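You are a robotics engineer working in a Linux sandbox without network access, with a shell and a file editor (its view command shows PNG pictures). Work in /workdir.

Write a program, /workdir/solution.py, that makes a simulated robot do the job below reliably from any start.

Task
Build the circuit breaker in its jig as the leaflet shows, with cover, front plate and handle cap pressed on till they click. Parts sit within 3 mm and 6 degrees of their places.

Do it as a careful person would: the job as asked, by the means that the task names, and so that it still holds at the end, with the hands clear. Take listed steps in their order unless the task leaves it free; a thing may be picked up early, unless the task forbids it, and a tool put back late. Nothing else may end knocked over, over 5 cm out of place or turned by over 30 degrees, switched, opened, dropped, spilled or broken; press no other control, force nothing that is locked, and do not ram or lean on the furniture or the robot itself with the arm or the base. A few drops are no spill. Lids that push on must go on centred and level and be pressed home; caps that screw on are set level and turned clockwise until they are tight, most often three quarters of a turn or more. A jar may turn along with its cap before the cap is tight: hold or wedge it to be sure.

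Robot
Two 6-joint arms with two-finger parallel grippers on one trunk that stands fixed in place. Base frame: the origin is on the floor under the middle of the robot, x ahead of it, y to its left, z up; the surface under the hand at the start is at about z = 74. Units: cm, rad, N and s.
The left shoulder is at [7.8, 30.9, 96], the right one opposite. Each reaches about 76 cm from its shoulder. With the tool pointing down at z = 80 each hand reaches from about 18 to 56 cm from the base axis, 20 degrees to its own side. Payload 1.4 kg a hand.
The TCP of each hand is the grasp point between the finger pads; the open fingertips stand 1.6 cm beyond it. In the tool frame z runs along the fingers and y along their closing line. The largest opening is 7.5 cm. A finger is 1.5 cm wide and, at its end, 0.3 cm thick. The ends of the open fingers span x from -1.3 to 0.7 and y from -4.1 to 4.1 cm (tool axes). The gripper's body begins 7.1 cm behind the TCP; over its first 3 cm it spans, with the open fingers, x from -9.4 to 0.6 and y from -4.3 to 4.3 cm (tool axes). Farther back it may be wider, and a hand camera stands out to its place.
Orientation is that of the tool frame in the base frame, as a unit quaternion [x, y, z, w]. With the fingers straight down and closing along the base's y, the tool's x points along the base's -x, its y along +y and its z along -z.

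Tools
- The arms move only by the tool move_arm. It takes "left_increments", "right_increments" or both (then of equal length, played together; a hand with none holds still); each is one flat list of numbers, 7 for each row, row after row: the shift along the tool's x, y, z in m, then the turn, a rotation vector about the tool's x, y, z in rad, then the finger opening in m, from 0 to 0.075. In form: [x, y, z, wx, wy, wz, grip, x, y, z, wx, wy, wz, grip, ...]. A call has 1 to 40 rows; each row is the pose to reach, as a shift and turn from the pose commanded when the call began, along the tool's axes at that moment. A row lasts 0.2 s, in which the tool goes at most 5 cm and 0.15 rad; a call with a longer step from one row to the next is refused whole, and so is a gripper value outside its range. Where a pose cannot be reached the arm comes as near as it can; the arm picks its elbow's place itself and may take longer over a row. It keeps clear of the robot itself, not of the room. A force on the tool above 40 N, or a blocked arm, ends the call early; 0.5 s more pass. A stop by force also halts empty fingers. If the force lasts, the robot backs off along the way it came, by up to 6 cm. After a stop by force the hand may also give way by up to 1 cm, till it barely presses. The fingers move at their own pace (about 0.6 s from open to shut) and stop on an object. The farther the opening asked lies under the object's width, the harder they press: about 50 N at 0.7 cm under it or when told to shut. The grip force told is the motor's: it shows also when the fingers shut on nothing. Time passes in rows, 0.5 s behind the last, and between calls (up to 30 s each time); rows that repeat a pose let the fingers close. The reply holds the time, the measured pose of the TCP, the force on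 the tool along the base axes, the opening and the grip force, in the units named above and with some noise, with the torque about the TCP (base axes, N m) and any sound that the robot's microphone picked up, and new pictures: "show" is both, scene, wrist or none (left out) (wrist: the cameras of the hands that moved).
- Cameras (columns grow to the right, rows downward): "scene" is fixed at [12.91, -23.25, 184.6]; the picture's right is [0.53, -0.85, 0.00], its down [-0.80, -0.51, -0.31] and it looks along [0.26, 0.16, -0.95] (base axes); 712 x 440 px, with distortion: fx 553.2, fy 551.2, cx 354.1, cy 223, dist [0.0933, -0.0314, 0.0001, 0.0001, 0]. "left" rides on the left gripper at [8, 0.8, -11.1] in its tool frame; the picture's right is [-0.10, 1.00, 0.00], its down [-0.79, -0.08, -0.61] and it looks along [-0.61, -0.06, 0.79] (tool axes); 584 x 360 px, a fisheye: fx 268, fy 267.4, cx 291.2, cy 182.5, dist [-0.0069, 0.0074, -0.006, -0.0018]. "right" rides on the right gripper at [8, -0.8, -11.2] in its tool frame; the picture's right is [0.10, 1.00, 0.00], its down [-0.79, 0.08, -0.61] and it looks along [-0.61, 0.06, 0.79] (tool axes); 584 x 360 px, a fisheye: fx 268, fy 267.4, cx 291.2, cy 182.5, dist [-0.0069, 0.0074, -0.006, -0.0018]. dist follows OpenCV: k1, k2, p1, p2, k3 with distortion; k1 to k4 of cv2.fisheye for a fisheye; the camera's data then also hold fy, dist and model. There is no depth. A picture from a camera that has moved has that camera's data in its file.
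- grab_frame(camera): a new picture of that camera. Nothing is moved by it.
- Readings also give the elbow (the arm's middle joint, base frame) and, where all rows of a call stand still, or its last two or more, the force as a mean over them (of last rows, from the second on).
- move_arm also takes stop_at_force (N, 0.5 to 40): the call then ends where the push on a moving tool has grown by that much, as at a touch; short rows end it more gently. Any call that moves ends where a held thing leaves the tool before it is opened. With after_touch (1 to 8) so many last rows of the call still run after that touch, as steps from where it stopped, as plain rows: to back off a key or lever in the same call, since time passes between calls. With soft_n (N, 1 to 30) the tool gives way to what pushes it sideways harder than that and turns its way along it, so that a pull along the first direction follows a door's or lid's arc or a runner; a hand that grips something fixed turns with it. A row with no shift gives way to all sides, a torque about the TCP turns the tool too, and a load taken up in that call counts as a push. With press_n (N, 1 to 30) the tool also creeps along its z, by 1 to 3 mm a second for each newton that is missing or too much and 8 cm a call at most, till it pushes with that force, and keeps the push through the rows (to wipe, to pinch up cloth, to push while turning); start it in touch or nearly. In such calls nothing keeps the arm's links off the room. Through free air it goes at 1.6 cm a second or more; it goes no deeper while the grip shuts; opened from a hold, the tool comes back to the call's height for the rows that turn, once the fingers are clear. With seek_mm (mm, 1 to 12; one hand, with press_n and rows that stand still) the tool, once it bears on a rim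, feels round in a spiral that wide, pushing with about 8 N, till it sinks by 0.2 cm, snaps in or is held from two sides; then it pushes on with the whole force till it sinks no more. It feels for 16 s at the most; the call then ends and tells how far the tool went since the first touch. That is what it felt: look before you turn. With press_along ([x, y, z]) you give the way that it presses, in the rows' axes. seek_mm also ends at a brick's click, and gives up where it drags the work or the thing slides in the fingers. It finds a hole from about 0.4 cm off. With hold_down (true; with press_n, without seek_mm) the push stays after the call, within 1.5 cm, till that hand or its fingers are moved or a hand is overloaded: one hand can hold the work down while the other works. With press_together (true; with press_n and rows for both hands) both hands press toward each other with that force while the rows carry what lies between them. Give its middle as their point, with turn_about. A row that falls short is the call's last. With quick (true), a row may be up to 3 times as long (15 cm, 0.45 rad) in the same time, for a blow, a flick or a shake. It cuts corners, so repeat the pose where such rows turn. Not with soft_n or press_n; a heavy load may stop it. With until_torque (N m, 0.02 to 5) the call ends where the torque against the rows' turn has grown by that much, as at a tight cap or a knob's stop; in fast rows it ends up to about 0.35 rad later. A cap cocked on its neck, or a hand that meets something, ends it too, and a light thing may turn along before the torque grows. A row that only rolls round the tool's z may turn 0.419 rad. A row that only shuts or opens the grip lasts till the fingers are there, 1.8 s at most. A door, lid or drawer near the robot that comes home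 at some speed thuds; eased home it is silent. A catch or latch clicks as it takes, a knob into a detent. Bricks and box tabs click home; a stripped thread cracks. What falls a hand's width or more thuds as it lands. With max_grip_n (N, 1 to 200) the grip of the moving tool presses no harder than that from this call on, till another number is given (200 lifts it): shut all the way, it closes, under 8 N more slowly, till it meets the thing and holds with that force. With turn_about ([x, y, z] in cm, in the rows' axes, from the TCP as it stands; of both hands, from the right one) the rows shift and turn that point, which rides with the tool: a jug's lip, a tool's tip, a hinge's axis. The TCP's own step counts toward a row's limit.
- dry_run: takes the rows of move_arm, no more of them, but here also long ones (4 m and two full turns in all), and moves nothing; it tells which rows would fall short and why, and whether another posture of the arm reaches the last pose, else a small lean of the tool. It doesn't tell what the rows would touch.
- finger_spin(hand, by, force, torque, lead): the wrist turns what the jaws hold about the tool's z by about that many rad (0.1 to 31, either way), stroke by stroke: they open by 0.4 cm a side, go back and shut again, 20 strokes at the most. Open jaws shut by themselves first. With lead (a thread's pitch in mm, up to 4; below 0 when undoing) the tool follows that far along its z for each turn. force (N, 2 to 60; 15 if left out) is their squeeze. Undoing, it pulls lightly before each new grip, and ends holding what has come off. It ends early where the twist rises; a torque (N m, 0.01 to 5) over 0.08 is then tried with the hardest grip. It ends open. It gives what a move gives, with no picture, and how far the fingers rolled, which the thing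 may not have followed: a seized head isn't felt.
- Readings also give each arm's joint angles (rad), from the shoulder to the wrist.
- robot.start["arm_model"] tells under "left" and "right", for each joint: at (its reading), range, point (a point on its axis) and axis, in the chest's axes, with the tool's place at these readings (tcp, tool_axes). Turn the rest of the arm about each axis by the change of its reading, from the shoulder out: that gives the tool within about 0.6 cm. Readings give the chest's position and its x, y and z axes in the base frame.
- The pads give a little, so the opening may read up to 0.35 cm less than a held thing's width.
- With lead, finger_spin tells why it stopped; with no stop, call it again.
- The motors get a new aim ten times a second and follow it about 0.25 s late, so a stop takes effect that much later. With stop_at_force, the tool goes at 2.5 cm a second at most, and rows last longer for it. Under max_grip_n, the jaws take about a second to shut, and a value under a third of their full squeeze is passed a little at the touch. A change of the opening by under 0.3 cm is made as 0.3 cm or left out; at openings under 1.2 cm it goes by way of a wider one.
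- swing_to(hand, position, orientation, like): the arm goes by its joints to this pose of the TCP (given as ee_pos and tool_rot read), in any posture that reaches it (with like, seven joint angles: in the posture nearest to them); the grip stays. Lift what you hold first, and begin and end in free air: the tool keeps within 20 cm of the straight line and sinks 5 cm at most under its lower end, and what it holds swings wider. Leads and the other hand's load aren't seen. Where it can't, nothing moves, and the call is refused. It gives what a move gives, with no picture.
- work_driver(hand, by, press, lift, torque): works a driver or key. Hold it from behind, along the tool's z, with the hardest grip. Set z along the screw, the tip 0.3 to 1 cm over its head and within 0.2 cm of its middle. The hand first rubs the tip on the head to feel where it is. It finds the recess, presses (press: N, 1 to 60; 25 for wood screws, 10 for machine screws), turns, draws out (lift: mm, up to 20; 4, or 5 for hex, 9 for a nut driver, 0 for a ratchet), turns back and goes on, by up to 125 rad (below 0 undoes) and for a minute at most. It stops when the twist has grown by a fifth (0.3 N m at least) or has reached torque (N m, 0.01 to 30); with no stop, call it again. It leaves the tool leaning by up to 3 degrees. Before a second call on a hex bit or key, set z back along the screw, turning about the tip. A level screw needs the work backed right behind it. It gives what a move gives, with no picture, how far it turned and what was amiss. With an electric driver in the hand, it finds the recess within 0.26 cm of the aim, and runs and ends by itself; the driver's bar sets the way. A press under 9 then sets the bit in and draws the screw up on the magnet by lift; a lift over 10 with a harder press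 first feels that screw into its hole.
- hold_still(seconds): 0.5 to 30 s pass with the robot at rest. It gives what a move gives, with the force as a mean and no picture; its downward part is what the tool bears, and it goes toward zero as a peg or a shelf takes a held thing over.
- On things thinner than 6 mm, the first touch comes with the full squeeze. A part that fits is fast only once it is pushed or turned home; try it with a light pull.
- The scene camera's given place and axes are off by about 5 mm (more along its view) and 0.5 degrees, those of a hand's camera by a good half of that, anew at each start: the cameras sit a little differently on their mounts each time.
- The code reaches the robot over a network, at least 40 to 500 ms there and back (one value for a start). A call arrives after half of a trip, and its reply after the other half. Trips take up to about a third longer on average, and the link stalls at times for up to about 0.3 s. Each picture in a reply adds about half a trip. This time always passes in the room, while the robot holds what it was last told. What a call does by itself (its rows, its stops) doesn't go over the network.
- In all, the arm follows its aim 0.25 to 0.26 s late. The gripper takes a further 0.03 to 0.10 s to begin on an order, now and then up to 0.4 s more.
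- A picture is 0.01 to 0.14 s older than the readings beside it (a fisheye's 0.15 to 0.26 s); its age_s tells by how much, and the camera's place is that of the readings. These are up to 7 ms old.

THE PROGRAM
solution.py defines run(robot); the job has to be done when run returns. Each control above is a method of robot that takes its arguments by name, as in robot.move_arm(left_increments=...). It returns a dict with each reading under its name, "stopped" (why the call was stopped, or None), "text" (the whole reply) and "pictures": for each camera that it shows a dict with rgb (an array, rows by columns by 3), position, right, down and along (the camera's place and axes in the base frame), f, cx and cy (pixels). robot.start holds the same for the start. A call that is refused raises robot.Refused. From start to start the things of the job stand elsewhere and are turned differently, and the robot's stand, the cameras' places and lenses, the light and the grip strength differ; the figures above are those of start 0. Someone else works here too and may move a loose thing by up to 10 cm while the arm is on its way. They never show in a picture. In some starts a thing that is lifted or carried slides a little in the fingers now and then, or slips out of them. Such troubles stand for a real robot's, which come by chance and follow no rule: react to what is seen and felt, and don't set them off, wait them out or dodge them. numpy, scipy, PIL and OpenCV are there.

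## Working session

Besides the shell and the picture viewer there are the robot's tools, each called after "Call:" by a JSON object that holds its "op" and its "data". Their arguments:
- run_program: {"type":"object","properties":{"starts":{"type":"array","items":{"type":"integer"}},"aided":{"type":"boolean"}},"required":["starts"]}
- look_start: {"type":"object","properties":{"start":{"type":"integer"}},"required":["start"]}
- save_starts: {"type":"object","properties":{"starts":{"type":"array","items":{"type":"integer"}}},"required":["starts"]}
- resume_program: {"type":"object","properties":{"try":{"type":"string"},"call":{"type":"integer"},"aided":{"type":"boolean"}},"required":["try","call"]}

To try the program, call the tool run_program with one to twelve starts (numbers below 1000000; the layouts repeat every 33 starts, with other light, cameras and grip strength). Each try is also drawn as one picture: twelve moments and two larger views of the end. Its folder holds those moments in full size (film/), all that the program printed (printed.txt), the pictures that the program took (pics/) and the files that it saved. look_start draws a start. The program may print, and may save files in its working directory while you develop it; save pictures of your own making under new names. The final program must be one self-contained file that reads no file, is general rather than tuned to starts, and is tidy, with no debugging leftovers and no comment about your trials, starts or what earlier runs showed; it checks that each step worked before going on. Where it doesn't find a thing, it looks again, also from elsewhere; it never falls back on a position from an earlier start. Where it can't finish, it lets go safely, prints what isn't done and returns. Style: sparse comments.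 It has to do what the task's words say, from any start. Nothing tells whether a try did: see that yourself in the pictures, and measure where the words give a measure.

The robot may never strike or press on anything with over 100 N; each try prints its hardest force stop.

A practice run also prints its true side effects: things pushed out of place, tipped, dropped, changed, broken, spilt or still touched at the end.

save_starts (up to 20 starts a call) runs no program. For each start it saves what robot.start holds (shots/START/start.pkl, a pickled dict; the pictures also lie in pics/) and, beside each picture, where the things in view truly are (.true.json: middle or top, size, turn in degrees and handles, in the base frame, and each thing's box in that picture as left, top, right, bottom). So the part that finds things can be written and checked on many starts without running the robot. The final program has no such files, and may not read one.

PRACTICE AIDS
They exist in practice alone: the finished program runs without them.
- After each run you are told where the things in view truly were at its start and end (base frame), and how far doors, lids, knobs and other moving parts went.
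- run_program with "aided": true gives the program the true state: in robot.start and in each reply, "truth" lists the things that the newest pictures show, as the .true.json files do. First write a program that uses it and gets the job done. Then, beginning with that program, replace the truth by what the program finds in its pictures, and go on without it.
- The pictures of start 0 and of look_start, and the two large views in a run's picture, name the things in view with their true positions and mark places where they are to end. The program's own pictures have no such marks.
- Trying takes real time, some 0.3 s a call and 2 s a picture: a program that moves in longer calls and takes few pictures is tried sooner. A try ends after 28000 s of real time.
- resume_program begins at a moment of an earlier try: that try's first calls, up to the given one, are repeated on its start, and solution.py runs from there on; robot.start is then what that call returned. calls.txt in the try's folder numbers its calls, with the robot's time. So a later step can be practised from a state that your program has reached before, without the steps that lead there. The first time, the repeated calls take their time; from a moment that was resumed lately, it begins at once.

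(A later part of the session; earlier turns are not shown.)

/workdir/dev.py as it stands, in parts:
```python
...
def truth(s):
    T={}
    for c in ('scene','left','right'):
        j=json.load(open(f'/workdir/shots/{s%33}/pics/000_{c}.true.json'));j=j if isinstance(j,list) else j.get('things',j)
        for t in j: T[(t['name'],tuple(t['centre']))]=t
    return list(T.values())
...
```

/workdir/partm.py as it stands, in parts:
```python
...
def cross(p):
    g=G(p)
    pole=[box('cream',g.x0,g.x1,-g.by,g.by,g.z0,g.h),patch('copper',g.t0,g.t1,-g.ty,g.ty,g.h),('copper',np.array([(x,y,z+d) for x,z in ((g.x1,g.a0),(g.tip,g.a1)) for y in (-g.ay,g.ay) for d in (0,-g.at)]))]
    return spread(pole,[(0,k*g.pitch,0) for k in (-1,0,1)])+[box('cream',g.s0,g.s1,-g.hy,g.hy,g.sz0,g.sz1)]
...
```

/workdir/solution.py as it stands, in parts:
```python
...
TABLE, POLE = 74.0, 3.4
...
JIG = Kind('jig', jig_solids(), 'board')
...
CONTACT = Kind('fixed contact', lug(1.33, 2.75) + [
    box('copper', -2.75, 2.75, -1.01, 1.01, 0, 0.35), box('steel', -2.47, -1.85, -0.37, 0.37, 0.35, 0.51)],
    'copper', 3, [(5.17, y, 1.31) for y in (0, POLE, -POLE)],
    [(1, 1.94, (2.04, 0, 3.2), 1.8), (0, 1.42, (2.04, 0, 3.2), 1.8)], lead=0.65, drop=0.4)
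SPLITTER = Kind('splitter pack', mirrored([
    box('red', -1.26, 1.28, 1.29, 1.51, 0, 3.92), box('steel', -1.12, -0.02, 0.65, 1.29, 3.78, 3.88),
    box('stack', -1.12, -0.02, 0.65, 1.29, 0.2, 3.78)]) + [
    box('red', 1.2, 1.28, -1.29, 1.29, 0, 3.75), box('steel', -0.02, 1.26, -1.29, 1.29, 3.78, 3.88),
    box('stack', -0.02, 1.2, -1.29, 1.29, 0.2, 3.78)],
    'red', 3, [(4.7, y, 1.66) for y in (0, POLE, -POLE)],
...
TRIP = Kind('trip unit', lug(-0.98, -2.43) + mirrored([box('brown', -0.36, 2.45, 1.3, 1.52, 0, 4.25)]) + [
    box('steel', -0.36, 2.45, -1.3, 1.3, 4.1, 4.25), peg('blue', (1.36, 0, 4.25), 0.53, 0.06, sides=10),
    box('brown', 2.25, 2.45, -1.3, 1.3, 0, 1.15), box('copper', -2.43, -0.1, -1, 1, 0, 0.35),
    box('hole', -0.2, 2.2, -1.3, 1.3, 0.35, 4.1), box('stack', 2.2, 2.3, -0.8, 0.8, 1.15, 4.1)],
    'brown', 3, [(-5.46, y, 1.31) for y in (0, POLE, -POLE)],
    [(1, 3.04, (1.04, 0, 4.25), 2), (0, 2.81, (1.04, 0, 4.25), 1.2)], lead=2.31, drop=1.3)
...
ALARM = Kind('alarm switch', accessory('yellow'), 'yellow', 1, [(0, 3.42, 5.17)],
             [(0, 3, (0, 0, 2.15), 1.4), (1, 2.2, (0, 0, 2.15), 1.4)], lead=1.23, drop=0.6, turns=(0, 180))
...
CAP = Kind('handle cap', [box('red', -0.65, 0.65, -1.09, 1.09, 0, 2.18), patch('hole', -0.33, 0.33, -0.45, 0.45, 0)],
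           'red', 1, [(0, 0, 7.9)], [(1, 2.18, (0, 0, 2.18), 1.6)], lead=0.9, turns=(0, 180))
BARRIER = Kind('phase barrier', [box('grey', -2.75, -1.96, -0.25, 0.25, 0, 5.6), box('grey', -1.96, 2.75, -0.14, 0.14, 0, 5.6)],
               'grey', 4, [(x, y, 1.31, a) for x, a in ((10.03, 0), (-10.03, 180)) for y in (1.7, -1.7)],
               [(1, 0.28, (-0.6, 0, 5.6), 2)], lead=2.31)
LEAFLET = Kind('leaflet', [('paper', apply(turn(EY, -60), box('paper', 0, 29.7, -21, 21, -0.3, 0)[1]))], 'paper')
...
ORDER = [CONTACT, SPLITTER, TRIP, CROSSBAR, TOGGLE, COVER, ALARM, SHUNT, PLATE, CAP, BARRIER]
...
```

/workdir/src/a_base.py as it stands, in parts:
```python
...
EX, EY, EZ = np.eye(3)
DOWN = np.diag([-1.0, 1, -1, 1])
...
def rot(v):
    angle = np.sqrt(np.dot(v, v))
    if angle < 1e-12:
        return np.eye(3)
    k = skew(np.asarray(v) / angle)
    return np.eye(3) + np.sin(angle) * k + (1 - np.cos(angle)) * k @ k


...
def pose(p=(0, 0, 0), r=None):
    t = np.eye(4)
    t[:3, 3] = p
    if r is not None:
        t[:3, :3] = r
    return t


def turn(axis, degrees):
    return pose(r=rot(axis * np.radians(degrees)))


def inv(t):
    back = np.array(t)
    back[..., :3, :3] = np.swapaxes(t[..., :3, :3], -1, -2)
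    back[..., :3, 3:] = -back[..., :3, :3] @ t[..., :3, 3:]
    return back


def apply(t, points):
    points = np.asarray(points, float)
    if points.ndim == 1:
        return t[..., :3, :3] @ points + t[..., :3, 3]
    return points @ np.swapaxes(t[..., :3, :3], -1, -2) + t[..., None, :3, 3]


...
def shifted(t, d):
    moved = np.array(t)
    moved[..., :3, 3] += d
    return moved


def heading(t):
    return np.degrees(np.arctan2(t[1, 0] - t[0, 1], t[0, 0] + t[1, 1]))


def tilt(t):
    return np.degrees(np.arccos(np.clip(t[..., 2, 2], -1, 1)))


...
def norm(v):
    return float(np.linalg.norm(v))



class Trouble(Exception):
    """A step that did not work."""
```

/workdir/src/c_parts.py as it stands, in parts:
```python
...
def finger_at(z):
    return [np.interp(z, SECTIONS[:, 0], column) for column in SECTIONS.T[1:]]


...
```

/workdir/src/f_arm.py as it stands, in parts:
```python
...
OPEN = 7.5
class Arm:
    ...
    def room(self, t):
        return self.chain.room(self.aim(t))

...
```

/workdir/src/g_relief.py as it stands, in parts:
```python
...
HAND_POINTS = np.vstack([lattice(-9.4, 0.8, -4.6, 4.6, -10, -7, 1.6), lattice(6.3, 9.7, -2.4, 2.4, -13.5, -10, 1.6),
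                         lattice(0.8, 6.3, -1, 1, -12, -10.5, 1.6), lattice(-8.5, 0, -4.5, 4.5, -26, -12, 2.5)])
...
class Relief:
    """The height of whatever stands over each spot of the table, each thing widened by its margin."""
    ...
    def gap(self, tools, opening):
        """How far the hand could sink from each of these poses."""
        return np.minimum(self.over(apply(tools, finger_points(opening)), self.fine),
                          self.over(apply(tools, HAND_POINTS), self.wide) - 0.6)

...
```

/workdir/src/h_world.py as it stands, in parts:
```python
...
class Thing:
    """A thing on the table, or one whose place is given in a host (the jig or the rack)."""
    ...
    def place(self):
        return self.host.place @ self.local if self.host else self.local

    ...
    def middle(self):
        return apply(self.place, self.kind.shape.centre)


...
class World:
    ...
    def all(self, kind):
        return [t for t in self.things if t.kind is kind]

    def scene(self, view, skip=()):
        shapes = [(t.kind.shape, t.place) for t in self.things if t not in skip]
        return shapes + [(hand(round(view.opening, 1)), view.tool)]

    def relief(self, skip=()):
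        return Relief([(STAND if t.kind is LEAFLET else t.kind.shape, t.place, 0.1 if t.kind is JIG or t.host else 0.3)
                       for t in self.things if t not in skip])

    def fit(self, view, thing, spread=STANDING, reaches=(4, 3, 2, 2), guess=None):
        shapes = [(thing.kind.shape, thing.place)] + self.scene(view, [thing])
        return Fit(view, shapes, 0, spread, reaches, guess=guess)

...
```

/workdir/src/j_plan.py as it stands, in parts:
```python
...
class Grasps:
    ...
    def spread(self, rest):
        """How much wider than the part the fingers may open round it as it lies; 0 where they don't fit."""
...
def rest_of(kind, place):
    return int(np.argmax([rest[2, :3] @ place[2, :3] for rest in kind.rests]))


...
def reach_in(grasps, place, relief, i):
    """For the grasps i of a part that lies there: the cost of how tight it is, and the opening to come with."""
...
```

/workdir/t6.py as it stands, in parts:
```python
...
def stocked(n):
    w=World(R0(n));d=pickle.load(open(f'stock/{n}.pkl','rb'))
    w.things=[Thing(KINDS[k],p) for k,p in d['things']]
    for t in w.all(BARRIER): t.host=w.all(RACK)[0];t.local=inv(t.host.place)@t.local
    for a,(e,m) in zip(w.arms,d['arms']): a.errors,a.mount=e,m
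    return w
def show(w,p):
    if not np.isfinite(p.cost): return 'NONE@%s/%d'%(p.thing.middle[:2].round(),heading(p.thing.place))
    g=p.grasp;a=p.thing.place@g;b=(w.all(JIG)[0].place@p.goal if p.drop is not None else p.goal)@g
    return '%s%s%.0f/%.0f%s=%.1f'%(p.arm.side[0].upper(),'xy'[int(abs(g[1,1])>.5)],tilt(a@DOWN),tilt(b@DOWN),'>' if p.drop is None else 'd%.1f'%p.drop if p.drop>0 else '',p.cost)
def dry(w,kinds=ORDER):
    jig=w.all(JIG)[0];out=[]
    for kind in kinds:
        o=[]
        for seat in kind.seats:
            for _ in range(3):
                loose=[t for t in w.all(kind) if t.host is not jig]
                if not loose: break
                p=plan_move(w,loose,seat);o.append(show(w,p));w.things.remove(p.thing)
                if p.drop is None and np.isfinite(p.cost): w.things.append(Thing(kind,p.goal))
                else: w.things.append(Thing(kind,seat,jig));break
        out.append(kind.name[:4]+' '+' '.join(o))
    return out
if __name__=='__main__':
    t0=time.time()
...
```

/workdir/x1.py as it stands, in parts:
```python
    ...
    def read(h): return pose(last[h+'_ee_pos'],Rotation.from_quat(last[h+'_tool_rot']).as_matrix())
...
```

```bash
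cd /workdir && export OMP_NUM_THREADS=1 OPENBLAS_NUM_THREADS=1; cat > t7.py <<'E'
from t6 import *
w=stocked(13);c=w.arms[0].chain;print(c.base,c.shoulder,c.links,c.wrist,c.limits.T)
def why(n,kind,xy):
    w=stocked(n);t=min(w.all(kind),key=lambda t:norm(t.middle[:2]-xy));G=grasps_of(kind);tools=t.place@G.poses;rel=w.relief([t]);own=G.spread(rest_of(kind,t.place))>0
    cost,_=reach_in(G,t.place,rel,np.arange(len(own)));free=np.isfinite(cost)
    print(n,kind.name,t.middle,'own',own.sum(),'free',free.sum(),[ (x.kind.name[:5],x.middle[:2].round()) for x in w.things if x is not t and norm(x.middle-t.middle)<11],[(l.place[:2,3].round(),round(heading(l.place))) for l in w.all(LEAFLET)])
    for a in w.arms:
        r=np.minimum(a.room(tools),a.room(shifted(tools,EZ*3)));print('   ',a.side,'reach',(own&(r>.03)).sum(),'both',(free&(r>.03)).sum(),'best room free',r[free].max().round(2) if free.any() else None)
why(13,SPLITTER,(79,17));why(13,TRIP,(68,7));why(2,ALARM,(66,-13));why(31,CAP,(28,26));why(32,TRIP,(69,-20));why(5,CAP,(24,-14));why(9,CONTACT,(60,4));why(9,CAP,(35,26))
for n in range(33):
    T=truth(n);b=[t for t in T if 'barrier' in t['name']];far=[(t['name'][:4],t['centre'][:2]) for t in T if min(np.hypot(t['centre'][0]-6,t['centre'][1]-y) for y in (30,-30))>60]
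    print(n,b[0]['centre'][:2] if b else None,far)
E
python t7.py
```

```text
[ 6.02 30.   96.01] 1.9962464777677134 [26.403 25.225  7.396] [ -4.407  -0.004 -16.635] [[-3.019 -3.106 -0.205 -1.296 -1.536 -2.06 ]
 [ 2.583  0.489  2.814  1.776  1.536  2.059]]
13 splitter pack [78.765 16.597 75.96 ] own 2404 free 657 [] [(array([76., -8.]), -2)]
    left reach 0 both 0 best room free -0.3
    right reach 0 both 0 best room free -0.23
13 trip unit [68.121  6.555 76.155] own 1816 free 1609 [('fixed', array([60.,  9.]))] [(array([76., -8.]), -2)]
    left reach 9 both 0 best room free -0.3
    right reach 5 both 0 best room free -0.23
2 alarm switch [ 65.838 -12.62   75.075] own 1516 free 884 [('trip ', array([ 63., -20.]))] [(array([ 72., -10.]), 0)]
    left reach 0 both 0 best room free -0.25
    right reach 65 both 1 best room free 0.06
31 handle cap [27.965 26.225 74.65 ] own 194 free 60 [('rack', array([38., 25.])), ('phase', array([35., 25.])), ('phase', array([37., 25.]))] [(array([ 60., -10.]), 3)]
    left reach 128 both 16 best room free 0.64
    right reach 14 both 0 best room free -0.31
32 trip unit [ 69.457 -19.667  76.155] own 1816 free 997 [('trip ', array([ 62., -16.]))] [(array([74.,  1.]), -1)]
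    left reach 0 both 0 best room free -0.33
    right reach 9 both 0 best room free 0.0
5 handle cap [ 23.962 -14.026  74.65 ] own 194 free 72 [('trip ', array([ 25., -24.]))] [(array([ 62., -18.]), -5)]
    left reach 52 both 24 best room free 0.76
    right reach 166 both 72 best room free 0.55
9 fixed contact [60.4    4.397 75.66 ] own 1632 free 439 [('toggl', array([52.,  9.]))] [(array([68., -6.]), 8)]
    left reach 56 both 0 best room free -0.3
    right reach 62 both 0 best room free -0.31
9 handle cap [35.073 26.353 74.65 ] own 194 free 134 [('split', array([43., 20.])), ('rack', array([45., 29.])), ('phase', array([42., 29.])), ('phase', array([44., 29.]))] [(array([68., -6.]), 8)]
    left reach 97 both 59 best room free 0.9
    right reach 0 both 0 best room free -0.19
0 [41.1, 29.0] []
1 [41.1, 19.0] []
2 [46.1, 24.0] [('trip', [67.8, 7.9]), ('alar', [66.0, -13.4])]
3 [36.1, 14.0] [('alar', [65.6, -40.6])]
4 [41.1, 29.0] []
5 [36.1, 14.0] []
6 [46.1, 14.0] []
7 [41.1, 24.0] [('spli', [65.7, 14.7]), ('togg', [61.6, -5.3])]
8 [41.1, 29.0] []
9 [41.1, 29.0] []
10 [41.1, 19.0] [('togg', [65.2, 18.5])]
11 [46.1, 14.0] [('fixe', [60.7, 0.3]), ('spli', [68.1, 1.3]), ('fixe', [62.9, 9.3])]
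12 [36.1, 24.0] []
13 [51.1, 29.0] [('trip', [68.2, 7.6]), ('trip', [68.4, -19.0]), ('spli', [78.7, 18.0])]
14 [36.1, 19.0] []
15 [36.1, 19.0] [('spli', [64.9, 6.0])]
16 [41.1, 19.0] []
17 [41.1, 29.0] [('fixe', [60.2, -1.0])]
18 [41.1, 29.0] [('trip', [59.9, -0.2])]
19 [36.1, 29.0] []
20 [41.1, 29.0] [('fixe', [59.9, -2.8])]
21 [41.1, 24.0] [('spli', [61.9, -8.1]), ('spli', [62.5, 5.9]), ('shun', [70.0, -24.5])]
22 [46.1, 29.0] [('trip', [65.4, -13.3]), ('fixe', [65.2, -2.7]), ('fixe', [65.1, 5.3])]
23 [36.1, 24.0] []
24 [41.1, 29.0] [('spli', [61.0, 4.9])]
25 [36.1, 29.0] []
26 [36.1, 24.0] []
27 [41.1, 24.0] [('fixe', [66.9, 13.6])]
28 [46.1, 24.0] [('trip', [64.8, -6.4]), ('togg', [60.4, 4.4])]
29 [41.1, 29.0] [('spli', [61.8, -6.3]), ('trip', [60.6, 1.9])]
30 [46.1, 19.0] []
31 [36.1, 24.0] []
32 [51.1, 29.0] [('trip', [68.1, -21.5]), ('spli', [66.0, 12.4])]
```

```bash
cd /workdir && cat > src/j_plan.py <<'E'


# ---------------------------------------------------------------- planning a move

PAD = np.array([(x, 0, z) for z in np.arange(1.58, -0.8, -0.1) for x in np.arange(0.55, finger_at(z)[1], -0.1)])
SPREADS = (0.3, 0.9, 1.5, 2.2)
BENCH = pose((50, 0, TABLE))
DICE = np.random.default_rng(0)


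class Grasps:
    """The ways to hold a kind of part: the tool's poses in the part's frame. Askew, they only serve to fetch it nearer."""

    def __init__(self, kind, askew=0):
        found, self.kind = [], kind
        for n, (axes, reluctance, *bounds) in enumerate(kind.holds):
            lo, hi = np.reshape(bounds, (3, 2)).T
            for axis, lean, flip in itertools.product(map('xy'.index, axes), range(-180, 180, 10), (0, 180)):
                tool = turn(EZ, 90 * (1 - axis)) @ turn(EY, lean) @ DOWN @ turn(EZ, flip)
                ticks = [np.linspace(a, b, 2 * int((b - a) / 1.2) + 3) for a, b in zip(lo, hi)]
                ticks[axis], ticks[2] = [(lo[axis] + hi[axis]) / 2], np.arange(hi[2] - 0.1, lo[2], -0.2)
                tips = np.array(list(itertools.product(*ticks)))
                tools = shifted(np.tile(tool, (len(tips), 1, 1)), tips - 1.63 * tool[:3, 2])
                pads = apply(tools, PAD)
                on = ((pads > lo) & (pads < hi)).all(2)
                area = on.sum(1) * 0.01 + 1e-9
                middle = (pads * on[..., None]).sum(1) * 0.01 / area[:, None]
                cost = reluctance + 1.2 / area + 0.3 * np.linalg.norm((middle - kind.balance)[:, :2], axis=1)
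                width, across = (hi - lo)[[axis, 1 - axis]]
                span = width + min(across, 3) * abs(np.sin(np.radians(askew)))
                for i in np.flatnonzero((area > 0.7) & (on[:, -len(PAD) // 8:].mean(1) < 0.2)):
                    slant = pose(middle[i]) @ turn(EZ, askew) @ pose(-middle[i])
                    found.append((slant @ tools[i], width, span, cost[i] + abs(askew) / 10, hash((n, axis, lean, flip))))
        self.poses, self.width, self.span, self.cost, self.family = map(np.array, zip(*found))

    @functools.lru_cache(None)
    def spread(self, rest):
        """How much wider than the part the fingers may open round it as it lies; 0 where they don't fit."""
        place = BENCH @ self.kind.rests[rest]
        relief, tools, spread = Relief([(self.kind.shape, place, 0)]), place @ self.poses, np.zeros(len(self.cost))
        i = np.flatnonzero((tools[:, 2, 2] < -0.3) & (np.abs(tools[:, 2, 1]) < 0.1))
        for more in SPREADS:
            i = i[relief.gap(tools[i], np.minimum(self.span[i] + more + 0.2, OPEN)) > 0.2]
            spread[i] = more * (more > SPREADS[0])
        return spread

    def fitting(self, place, relief, i):
        """For the grasps i of a part that lies there: the cost of how tight it is, and the opening to come with."""
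        tools, own = place @ self.poses[i], self.spread(rest_of(self.kind, place))[i]
        spread, left = np.zeros(len(i)), np.flatnonzero(own > 0)
        for more in SPREADS:
            left = left[(own[left] >= more) & (relief.gap(tools[left], np.minimum(self.span[i[left]] + more, OPEN)) > 0.2)]
            spread[left] = more
        return np.where(spread > 0.5, 0.5 / np.maximum(spread, 0.5) ** 2, np.inf), np.minimum(self.span[i] + spread, OPEN)

    def leaders(self, cost, each=1):
        """The cheapest grasps of each family."""
        order = np.argsort(cost)[:np.isfinite(cost).sum()]
        return np.array([i for f in np.unique(self.family[order]) for i in order[self.family[order] == f][:each]], int)


grasps_of = functools.lru_cache(None)(Grasps)


def rest_of(kind, place):
    return int(np.argmax([rest[2, :3] @ place[2, :3] for rest in kind.rests]))


def strain(arm, tools, rise, fussy=1.0):
    """What it costs to work at these poses and up to that far over them."""
    room = np.minimum(arm.room(tools), arm.room(shifted(tools, EZ * rise)))
    return np.where(room > 0.03, fussy * (tilt(tools @ DOWN) / 45) ** 2 + 0.03 / np.maximum(room, 0.03), np.inf)


class Plan:
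    """One move of a part with one hand: to its seat (goal in the jig, with a drop) or to a spot on the table."""

    def __init__(self, cost, thing, arm=None, grasps=None, i=0, opening=0, goal=None, drop=None):
        self.cost, self.thing, self.arm, self.opening, self.goal, self.drop = cost, thing, arm, opening, goal, drop
        if grasps:
            self.grasp, self.width, self.span = grasps.poses[i], grasps.width[i], grasps.span[i]


def cheapest(plans):
    return min(plans, key=lambda plan: plan.cost)


def seatings(world, kind, seat):
    """For each arm and each way round: (arm, goal, cost of each grasp, how far each must let the part drop)."""
    grasps, relief, found = grasps_of(kind), world.relief(), []
    for goal, arm in itertools.product(seat @ np.array(kind.turns), world.arms):
        tools = world.all(JIG)[0].place @ goal @ grasps.poses
        cost, drop = np.full((2, len(tools)), np.inf)
        i = np.flatnonzero(grasps.spread(0) > 0)
        cost[i] = grasps.cost[i] + strain(arm, tools[i], kind.lead + 1.5, 2)
        i = i[np.isfinite(cost[i])]
        drop[i] = np.maximum(0.15 - relief.gap(tools[i], grasps.width[i] + 0.5), 0)
        found.append((arm, goal, np.where(drop <= kind.drop, cost + drop, np.inf), drop))
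    return found


def takings(world, thing, grasps, relief):
    """The cost of each grasp for each arm where the thing lies, and the openings."""
    i = np.flatnonzero(grasps.spread(rest_of(thing.kind, thing.place)) > 0)
    cost, opening = np.full((2, len(grasps.cost)), np.inf), np.zeros(len(grasps.cost))
    cost[:, i] = [strain(arm, thing.place @ grasps.poses[i], 2.5) for arm in world.arms]
    i = np.flatnonzero(np.isfinite(cost).any(0))
    tight, opening[i] = grasps.fitting(thing.place, relief, i)
    cost[:, i] += tight
    return dict(zip(world.arms, cost)), opening


def direct(world, thing, seated):
    grasps, plans = grasps_of(thing.kind), []
    taken, opening = takings(world, thing, grasps, world.relief([thing]))
    for arm, goal, cost, drop in seated:
        i = np.argmin(cost + taken[arm])
        plans.append(Plan(cost[i] + taken[arm][i], thing, arm, grasps, i, opening[i], goal, drop[i]))
    return cheapest(plans)


def free_spots(kind, relief):
    clear = cv2.distanceTransform((relief.fine[::5, ::5] <= TABLE).astype(np.uint8), cv2.DIST_L2, 3) / 2
    x, y = np.indices(clear.shape) / 2 + Relief.CORNER[:, None, None]
    merit = np.minimum(clear - norm(np.ptp(kind.shape.points, axis=0)[:2]) / 2, 4) - np.hypot(x - 40, y / 2) / 50
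    merit[(x < 25) | (x > 56) | (np.abs(y) > 45)], spots = -9, []
    while len(spots) < 16 and merit.max() > 0.6:
        i = np.unravel_index(merit.argmax(), merit.shape)
        spots.append(np.array([x[i], y[i], TABLE]))
        merit[np.hypot(x - x[i], y - y[i]) < 8] = -9
    return spots


def relay(world, thing, seated=(), rest=0, askew=0, skip=()):
    """The best move to a free spot on the table; with seated, the first of the two that bring the part to its seat."""
    kind, relief = thing.kind, world.relief([thing, *skip])
    grasps, lying = grasps_of(kind, askew), kind.rests[rest]
    taken, opening = takings(world, thing, grasps, relief)
    over = np.cross(lying[:3, :3] @ thing.place[2, :3], EZ)  # a part that is turned over is left to fall the last bit
    tipped = pose(r=rot(over * 0.25)) @ lying
    tipped = shifted(tipped, -EZ * apply(tipped, kind.shape.points)[:, 2].min())
    spots = np.array([shifted(turn(EZ, a), spot) @ pose(-apply(lying, kind.shape.centre) * (1, 1, 0))
                      for spot in free_spots(kind, relief) for a in range(0, 360, 15)]).reshape(-1, 4, 4)

    def legs(ways, options, posture, each):
        found = [(arm, ways.leaders(np.where(ways.spread(rest) > 0, cost, np.inf), each), cost) for arm, cost in options]
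        return [(arm, ways, posture, i, cost[i] + strain(arm, spots[:, None] @ posture @ ways.poses[i], 2.5))
                for arm, i, cost in found if len(i)]

    def checked(found, k):
        results = []
        for arm, ways, posture, i, cost in found:
            few = np.argsort(cost[k])[:8]
            total = cost[k, few] + ways.fitting(spots[k] @ posture, relief, i[few])[0]
            results.append((total.min(), arm, i[few[total.argmin()]]))
        return min(results, key=lambda r: r[0])

    best = Plan(np.inf, thing)
    first = len(spots) and legs(grasps, [(arm, cost + grasps.cost) for arm, cost in taken.items()], tipped, 2)
    second = first and legs(grasps_of(kind), [(arm, cost) for arm, _, cost, _ in seated], lying, 1)
    if not first or seated and not second:
        return best
    far = np.linalg.norm(spots[:, :3, 3] - thing.place[:3, 3], axis=1)
    extra = 1 + (far / 100 if seated else DICE.random(len(spots)) + 9 * (far < 8))
    bound = extra + 0.5 * np.min([leg[-1].min(1) for leg in first], 0) + np.min([leg[-1].min(1) for leg in second] or [0], 0)
    for k in np.argsort(bound)[:60]:
        if bound[k] < best.cost:
            cost, arm, i = checked(first, k)
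            total = extra[k] + 0.5 * cost + (checked(second, k)[0] if seated else 0)
            if total < best.cost:
                best = Plan(total, thing, arm, grasps, i, opening[i], spots[k] @ tipped)
    return best


def plan_move(world, things, seat):
    """The next move that brings one of these parts nearer to the seat."""
    kind = things[0].kind
    seated = seatings(world, kind, seat)
    best = cheapest(direct(world, thing, seated) for thing in things)
    for askew, enough in ((0, 3.2), (15, 7), (-15, 7), (30, 99), (-30, 99)):
        if best.cost > enough:
            best = cheapest([best] + [relay(world, thing, seated, 0, askew) for thing in things])
    for thing in things:
        others = [t for t in world.loose() if t is not thing and norm(t.middle - thing.middle) < 20]
        for other in sorted(others, key=lambda t: norm(t.middle - thing.middle)):
            if np.isinf(best.cost) and np.isfinite(relay(world, thing, seated, skip=[other]).cost):
                best = relay(world, other, rest=rest_of(other.kind, other.place))
        for rest in np.argsort([-rest[2, 2] for rest in kind.rests]):
            if np.isinf(best.cost) and kind.rests[rest][2, 2] > thing.place[2, 2] - 0.1:
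                best = relay(world, thing, rest=rest)
    return best
E
python - <<'E'
s=open('/workdir/src/h_world.py').read()
s=s.replace('''    def scene(self, view, skip=()):''','''    def loose(self):
        return [t for t in self.things if t.kind in ORDER and not t.host]

    def scene(self, view, skip=()):''')
open('/workdir/src/h_world.py','w').write(s)
s=open('/workdir/t6.py').read()
s=s.replace("for _ in range(3):","for _ in range(5):")
s=s.replace("w.things.append(Thing(kind,p.goal))","w.things.append(Thing(p.thing.kind,settled(p.thing.kind,p.goal)))")
s=s.replace("def dry(","def settled(k,t):\n    r=k.rests[rest_of(k,t)];return shifted(turn(EZ,heading(t@inv(r)))@r,(t[0,3],t[1,3],74))\ndef dry(")
s=s.replace("'>' if p.drop is None","'>'+'~'*int(p.span>p.width)+p.thing.kind.name[:2] if p.drop is None")
s=s[:s.index("if __name__")]+'''def one(n):
    w=stocked(n);t0=time.time();o=dry(w);print(n,w.all(JIG)[0].middle[:2].round(),round(time.time()-t0),'s',' | '.join(o));sys.stdout.flush()
if __name__=='__main__':
    from multiprocessing import Pool
    Pool(2).map(one,[int(a) for a in sys.argv[1:]] or [int(f[6:-4]) for f in sorted(glob.glob('stock/*.pkl'))],1)
'''
open('/workdir/t6.py','w').write(s)
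E
export OMP_NUM_THREADS=1 OPENBLAS_NUM_THREADS=1; time python t6.py 13 2 32 9 31 5 7 20
```

```text
2 [50. -9.] 41 s fixe Ry30/30d0.3=3.4 Ly0/0>fi=4.2 Rx30/30d0.1=2.5 Ly10/10>fi=3.5 Rx10/10d0.1=1.6 | spli Ry20/20=1.7 Rx30/30d0.1=3.5 Ly30/30>sp=4.4 Rx0/0d0.4=2.3 | trip Rx20/20=2.7 Ry30/30>tr=4.1 Rx0/0=2.0 Lx40/40=4.8 | cont Rx0/0=1.2 | togg Ly20/20>to=2.8 Ry10/10=0.9 | cove Rx0/0=1.0 | alar Ry40/40>~al=5.5 Rx10/10d0.4=1.6 | shun Rx0/0d0.1=1.4 | fron Rx0/0=1.1 | hand Rx30/30=2.3 | phas Ly0/0>ph=3.5 Ry30/30=2.0 Ly0/0>ph=3.4 Ry30/30=2.0 Ly10/10=0.9 Ly20/20=1.3
13 [55. -6.] 50 s fixe Ry40/40d0.4=4.3 Lx0/0>fi=5.8 Ry40/40d0.4=4.3 Ly30/30>fi=5.5 Ry30/30d0.3=3.4 | spli Ry30/30d0.0=2.1 Ly40/40d1.1=5.6 NONE@[79. 17.]/47 | trip Ry10/10d0.0=0.9 Ry30/30>tr=5.0 Rx20/20=2.7 Ly60/60>~tr=6.6 Rx0/0=2.1 | cont Lx0/0>co=3.2 Rx10/10=1.5 | togg Ly0/0>to=3.0 Ry20/20d0.0=1.4 | cove Rx10/10=1.3 | alar Rx20/20d0.4=2.5 | shun Rx0/0d0.3=1.5 | fron Rx0/0>fr=3.2 Rx10/10=1.5 | hand Ly0/0>ha=1.6 Ly40/36>ha=3.4 Rx10/10=1.0 | phas Ly0/0>ph=4.7 Ry40/40=3.3 Ly0/0>ph=4.5 Ry40/40=3.0 Ly20/20=1.3 Lx20/20>ph=3.3 Ry0/0=0.6
9 [45. -5.] 17 s fixe Ry20/20d0.4=2.7 Lx30/30=2.3 Rx40/40>fi=4.0 Rx10/10=1.1 | spli Ry10/10=0.9 Lx10/10d0.2=2.8 Ly0/0>sp=3.9 Rx10/10d0.2=2.4 | trip Ry0/0=0.7 Rx0/0=2.0 Rx0/0=2.0 | cont Rx0/0=1.7 | togg Ly20/20d0.1=1.5 | cove Rx0/0=0.9 | alar Rx10/10d0.4=1.6 | shun Rx30/30d0.4=3.1 | fron Rx0/0=1.1 | hand Ly0/0>ha=1.6 Ly0/0>ha=1.6 Ly0/0>ha=1.6 Ly0/0>ha=1.6 Ly0/0>ha=1.6 | phas Ly30/30=2.7 Ly0/0>ph=2.7 Ry20/20=1.2 Ly0/0=0.6 Ly0/0=0.6
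31 [39. -9.] 13 s fixe Rx10/10=1.4 Lx20/20=1.5 Lx30/30=2.4 | spli Ry0/0=0.7 Rx0/0d0.4=2.3 Ry20/20d1.1=3.2 | trip Ry0/0=0.6 Rx0/0=2.0 Rx10/10=2.2 | cont Rx0/0=1.1 | togg Ly10/10d0.1=1.1 | cove Rx0/0=0.9 | alar Rx0/0d0.1=1.3 | shun Rx0/0d0.1=1.3 | fron Rx0/0=1.4 | hand Ly0/0>ha=1.7 Ly0/0>ha=1.6 Ry0/0>ha=1.6 Ry0/0>ha=1.6 Ly0/0>ha=1.6 | phas Ly30/30=2.3 Ry40/40=3.0 Ly0/0=0.6 Ly0/0=0.6
5 [ 39. -21.] 14 s fixe Rx10/10=1.3 Rx20/20=1.9 Ly20/20>fi=2.6 Rx0/0=0.7 | spli Ry10/10=0.8 Ry20/20d1.1=3.2 Ly0/0>sp=3.8 Ry0/0d1.1=2.2 | trip Ry0/0=0.6 Rx0/0=2.2 Ry20/20d1.3=3.1 | cont Rx0/0=1.1 | togg Ry20/20=1.4 | cove Rx0/0=0.8 | alar Rx0/0d0.1=1.3 | shun Rx0/0d0.1=1.3 | fron Rx0/0=1.0 | hand Ry0/0>ha=1.6 Ly40/36>ha=3.0 Rx0/0=0.6 | phas Ry20/20=1.1 Ry20/20=1.2 Ly10/10=1.3 Ly0/0>ph=2.0 Ry0/0=0.5
7 [ 45. -11.] 20 s fixe Lx0/0>fi=2.5 Rx10/10=0.9 Ly20/20>fi=3.0 Rx10/10=1.1 Lx30/30>fi=3.2 Rx10/10=0.9 | spli Ry10/10=1.4 Rx20/20d0.1=2.8 Ly40/40>sp=5.2 Rx10/10d0.2=2.3 | trip Ry0/0=0.7 Rx0/0=2.0 Rx10/10=2.4 | cont Rx0/0=1.0 | togg Ry40/40d0.0=3.1 | cove Ry0/0=0.9 | alar Ry30/30>al=3.4 Rx0/0d0.1=1.3 | shun Rx0/0d0.1=1.4 | fron Rx0/0=1.0 | hand Rx20/20=1.4 | phas Ly0/0>ph=2.6 Ry20/20=1.2 Ly0/0>ph=2.6 Ry20/20=1.1 Ly10/10=0.7 Ly20/20=1.2
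32 [55. -3.] 84 s fixe Rx0/0>fi=5.8 Ry40/40d0.4=4.3 Ly40/40d0.4=4.8 Ly0/0>fi=5.8 Ry40/40d0.4=4.3 | spli Ry30/30d0.0=3.0 Ly40/40d1.1=5.3 Ly10/10>sp=5.7 Ry30/30d1.2=4.1 | trip Ry20/20=1.3 Ry20/20d0.6=3.3 Rx50/50>tr=6.1 Rx0/0=2.2 | cont Lx0/0>co=4.1 Rx20/20=2.3 | togg Ly0/0>to=3.4 Ry20/20=1.9 | cove Rx30/30=2.6 | alar Rx30/30d0.5=3.9 | shun Ry10/10>sh=3.7 Rx20/20d0.3=2.0 | fron Rx30/30=2.2 | hand Ly0/0>ha=1.6 Ly40/50=4.4 | phas Ly0/0>ph=1.3 Ly0/0>ph=1.3 Ly0/0>ph=1.3 Ly0/0>ph=1.6 Ly0/0>ph=1.3 Ry40/40=3.7 Ry10/10=0.7 Ly20/20=1.2
20 [45. -6.] 19 s fixe Lx10/10>fi=3.0 Rx10/10d0.1=1.1 Ly20/20>fi=3.2 Rx20/20=1.5 Ry30/30>fi=3.2 Rx0/0=1.0 | spli Ry10/10=0.8 Lx30/30d0.1=3.5 Ly10/10>sp=4.0 Rx0/0d0.4=2.3 | trip Ry10/10d0.0=1.0 Rx0/0=2.2 Rx10/10=2.5 | cont Lx20/20=2.0 | togg Ry10/10d0.0=1.1 | cove Ry0/0=0.9 | alar Rx0/0d0.1=1.4 | shun Rx10/10d0.4=1.6 | fron Rx0/0=1.0 | hand Ly0/0>ha=1.6 Ry0/0>ha=1.6 Ry0/0>ha=1.6 Ry0/0>ha=1.6 Ry0/0>ha=1.6 | phas Ly40/40=3.1 Ly0/0>ph=2.6 Ry20/20=1.2 Ly0/0=0.6 Ly10/10=0.7
real	2m11.902s
user	3m54.216s
sys	0m19.385s
```

```bash
cd /workdir && export OMP_NUM_THREADS=1 OPENBLAS_NUM_THREADS=1; ls src; cat > t7.py <<'E'
from t6 import *
G=grasps_of(CAP);print([r[2,:3].round(1) for r in CAP.rests])
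empty=Relief([])
for rest in range(1,6):
  lying=CAP.rests[rest]
  if abs(lying[2,0])<.9: continue
  a=G.spread(rest)>0;b=G.spread(0)>0
  T=lying@G.poses
  lean=lambda T:np.round(np.degrees(np.arctan2(-T[:,2,0],-T[:,2,2])))
  print(rest,'pick leans',np.unique(lean(T[a]),return_counts=True),'both',np.unique(lean(T[a&b]),return_counts=True))
print('upright',np.unique(lean(G.poses[b]),return_counts=True))
E
python t7.py
```

```text
a_base.py
b_shape.py
c_parts.py
d_view.py
e_chain.py
f_arm.py
g_relief.py
h_world.py
i_find.py
j_plan.py
[array([0., 0., 1.]), array([1., 0., 0.]), array([0., 1., 0.]), array([-0.,  0., -1.]), array([ 0., -1.,  0.]), array([-1.,  0.,  0.])]
1 pick leans (array([-40., -30., -20., -10.,  -0.,  10.,  20.,  30.,  40.]), array([26, 16, 16, 35, 34, 36, 14, 16, 16])) both (array([-40.]), array([5]))
5 pick leans (array([-40., -30., -20., -10.,  -0.,  10.,  20.,  30.,  40.]), array([26, 16, 16, 35, 34, 36, 14, 16, 16])) both (array([-40.]), array([5]))
upright (array([-40., -30., -20., -10.,  -0.,  10.,  20.,  30.,  40.,  50.]), array([ 82, 100,  96, 102, 122, 102, 102,  80,  82,  66]))
```

```bash
cd /workdir && export OMP_NUM_THREADS=1 OPENBLAS_NUM_THREADS=1; sed -i 's/^BENCH = .*/BENCH = pose((50, 0, TABLE + 20))/' src/j_plan.py; cat > t7.py <<'E'
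from t6 import *
for n in (9,31,20,5,13,32):
    w=stocked(n);jig=w.all(JIG)[0]
    for k in ORDER[:-2]:
        w.things=[t for t in w.things if t.kind is not k]+[Thing(k,s,jig) for s in k.seats]
    print(n,dry(w,[CAP]))
G=grasps_of(BARRIER);rel=w.relief();arm=w.arms[1]
print(jig.place[:3,3],arm.errors[10:13])
T=jig.place@BARRIER.seats[0]@G.poses;own=G.spread(0)>0
lean=np.round(np.degrees(np.arctan2(T[:,0,2],-T[:,2,2])));y=(np.abs(G.poses[:,1,1])>.5)&(T[:,1,1]>0)
r=np.minimum(arm.room(T),arm.room(shifted(T,EZ*3.8)))
for l in (30,40,50,60):
    i=np.flatnonzero(own&y&(lean==l));g=rel.gap(T[i],G.width[i]+.5)
    h=rel.over(apply(T[i],HAND_POINTS),rel.wide)-.6
    print(l,len(i),'room',r[i].max().round(2),'gap',g.max().round(2),'hand',h.max().round(2),'best gap reachable',g[r[i]>.03].max() if (r[i]>.03).any() else None)
E
python t7.py
```

```text
9 ['hand Ly40/36>ha=3.4 Rx0/0=0.8']
31 ['hand Ly0/0>ha=1.7 Ly0/0>ha=1.6 Ly0/0>ha=1.6 Ry20/70=6.5']
20 ['hand Ly40/36>ha=3.3 Rx0/0=0.7']
5 ['hand Ry0/0>ha=1.6 Ly20/70=6.6']
13 ['hand Ly20/70=7.1']
32 ['hand Ly40/36>ha=4.7 Rx30/30=2.0']
[55.463 -3.192 74.   ] [-0.363  0.241  0.869]
30 68 room -0.32 gap 2.7 hand 3.57 best gap reachable None
40 82 room 0.04 gap 2.07 hand 2.07 best gap reachable -3.795416692055923
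50 58 room 0.44 gap -0.56 hand -0.56 best gap reachable -0.55501485970901
60 72 room 0.72 gap -2.99 hand -2.99 best gap reachable -2.985450078818437
```

```bash
cd /workdir && export OMP_NUM_THREADS=1 OPENBLAS_NUM_THREADS=1; python - <<'E'
s=open('src/j_plan.py').read()
s=s.replace("range(-180, 180, 10), (0, 180)):","LEANS, (0, 180)):")
s=s.replace("SPREADS = (0.3","LEANS = [*range(-180, 180, 10), -45, -35, 35, 45]\nSPREADS = (0.3")
s=s.replace('''    return np.where(room > 0.03, fussy * (tilt(tools @ DOWN) / 45) ** 2 + 0.03 / np.maximum(room, 0.03), np.inf)''',
'''    lean = tilt(tools @ DOWN)
    return np.where(room > 0.03, fussy * ((lean / 45) ** 2 + (lean / 60) ** 6) + 0.03 / np.maximum(room, 0.03), np.inf)''')
s=s[:s.index("def plan_move")]+'''def detour(world, thing, seated):
    """A move to a spot from where the part can be brought to its seat in two more; else one that rights it a little."""
    kind, best = thing.kind, Plan(np.inf, thing)
    rests = [k for k in np.argsort([-rest[2, 2] for rest in kind.rests]) if kind.rests[k][2, 2] > thing.place[2, 2] - 0.1]
    for rest in rests:
        for _ in range(6):
            plan = relay(world, thing, rest=rest)
            if np.isinf(plan.cost):
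                break
            plan.cost += min(relay(world, Thing(kind, plan.goal), seated, skip=[thing]).cost, 20)
            best = cheapest([best, plan])
            if best.cost < 6:
                return best
    return best


def plan_move(world, things, seat):
    """The next move that brings one of these parts nearer to the seat."""
    seated = seatings(world, things[0].kind, seat)
    if not np.isfinite([cost for _, _, cost, _ in seated]).any():
        raise Trouble('its place cannot be reached')
    best = cheapest(direct(world, thing, seated) for thing in things)
    for askew, enough in ((0, 3.2), (15, 7), (-15, 7), (30, 12), (-30, 12)):
        if best.cost > enough:
            best = cheapest([best] + [relay(world, thing, seated, 0, askew) for thing in things])
    for thing in things:
        if best.cost > 7:
            best = cheapest([best, detour(world, thing, seated)])
        others = [t for t in world.loose() if t is not thing and norm(t.middle - thing.middle) < 20]
        for other in sorted(others, key=lambda t: norm(t.middle - thing.middle)):
            if np.isinf(best.cost) and any(np.isfinite(relay(world, thing, seated, 0, a, [other]).cost) for a in (0, 15, -15)):
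                best = relay(world, other, rest=rest_of(other.kind, other.place))
    if np.isinf(best.cost):
        raise Trouble('it cannot be taken hold of where it lies')
    return best
'''
open('src/j_plan.py','w').write(s)
s=open('t6.py').read()
s=s.replace("p=plan_move(w,loose,seat);o.append(show(w,p));w.things.remove(p.thing)","""try: p=plan_move(w,loose,seat)
                except Trouble as e: o.append(str(e));p=Plan(np.inf,loose[0])
                o.append(show(w,p));w.things.remove(p.thing)""")
open('t6.py','w').write(s)
E
python t7.py | head -6
```

```text
9 ['hand Ly40/36>ha=3.5 Rx0/0=0.8']
31 ['hand Ly0/0>ha=4.9 Ly45/31>ha=3.2 Rx0/0=0.6']
20 ['hand Ly45/31>ha=3.4 Rx0/0=0.7']
5 ['hand Ry0/0>ha=4.8 Ly45/31>ha=3.2 Rx0/0=0.6']
13 ['hand Ry45/31>ha=4.3 Rx10/10=1.0']
32 ['hand Ly45/31>ha=4.8 Rx30/30=2.1']
```

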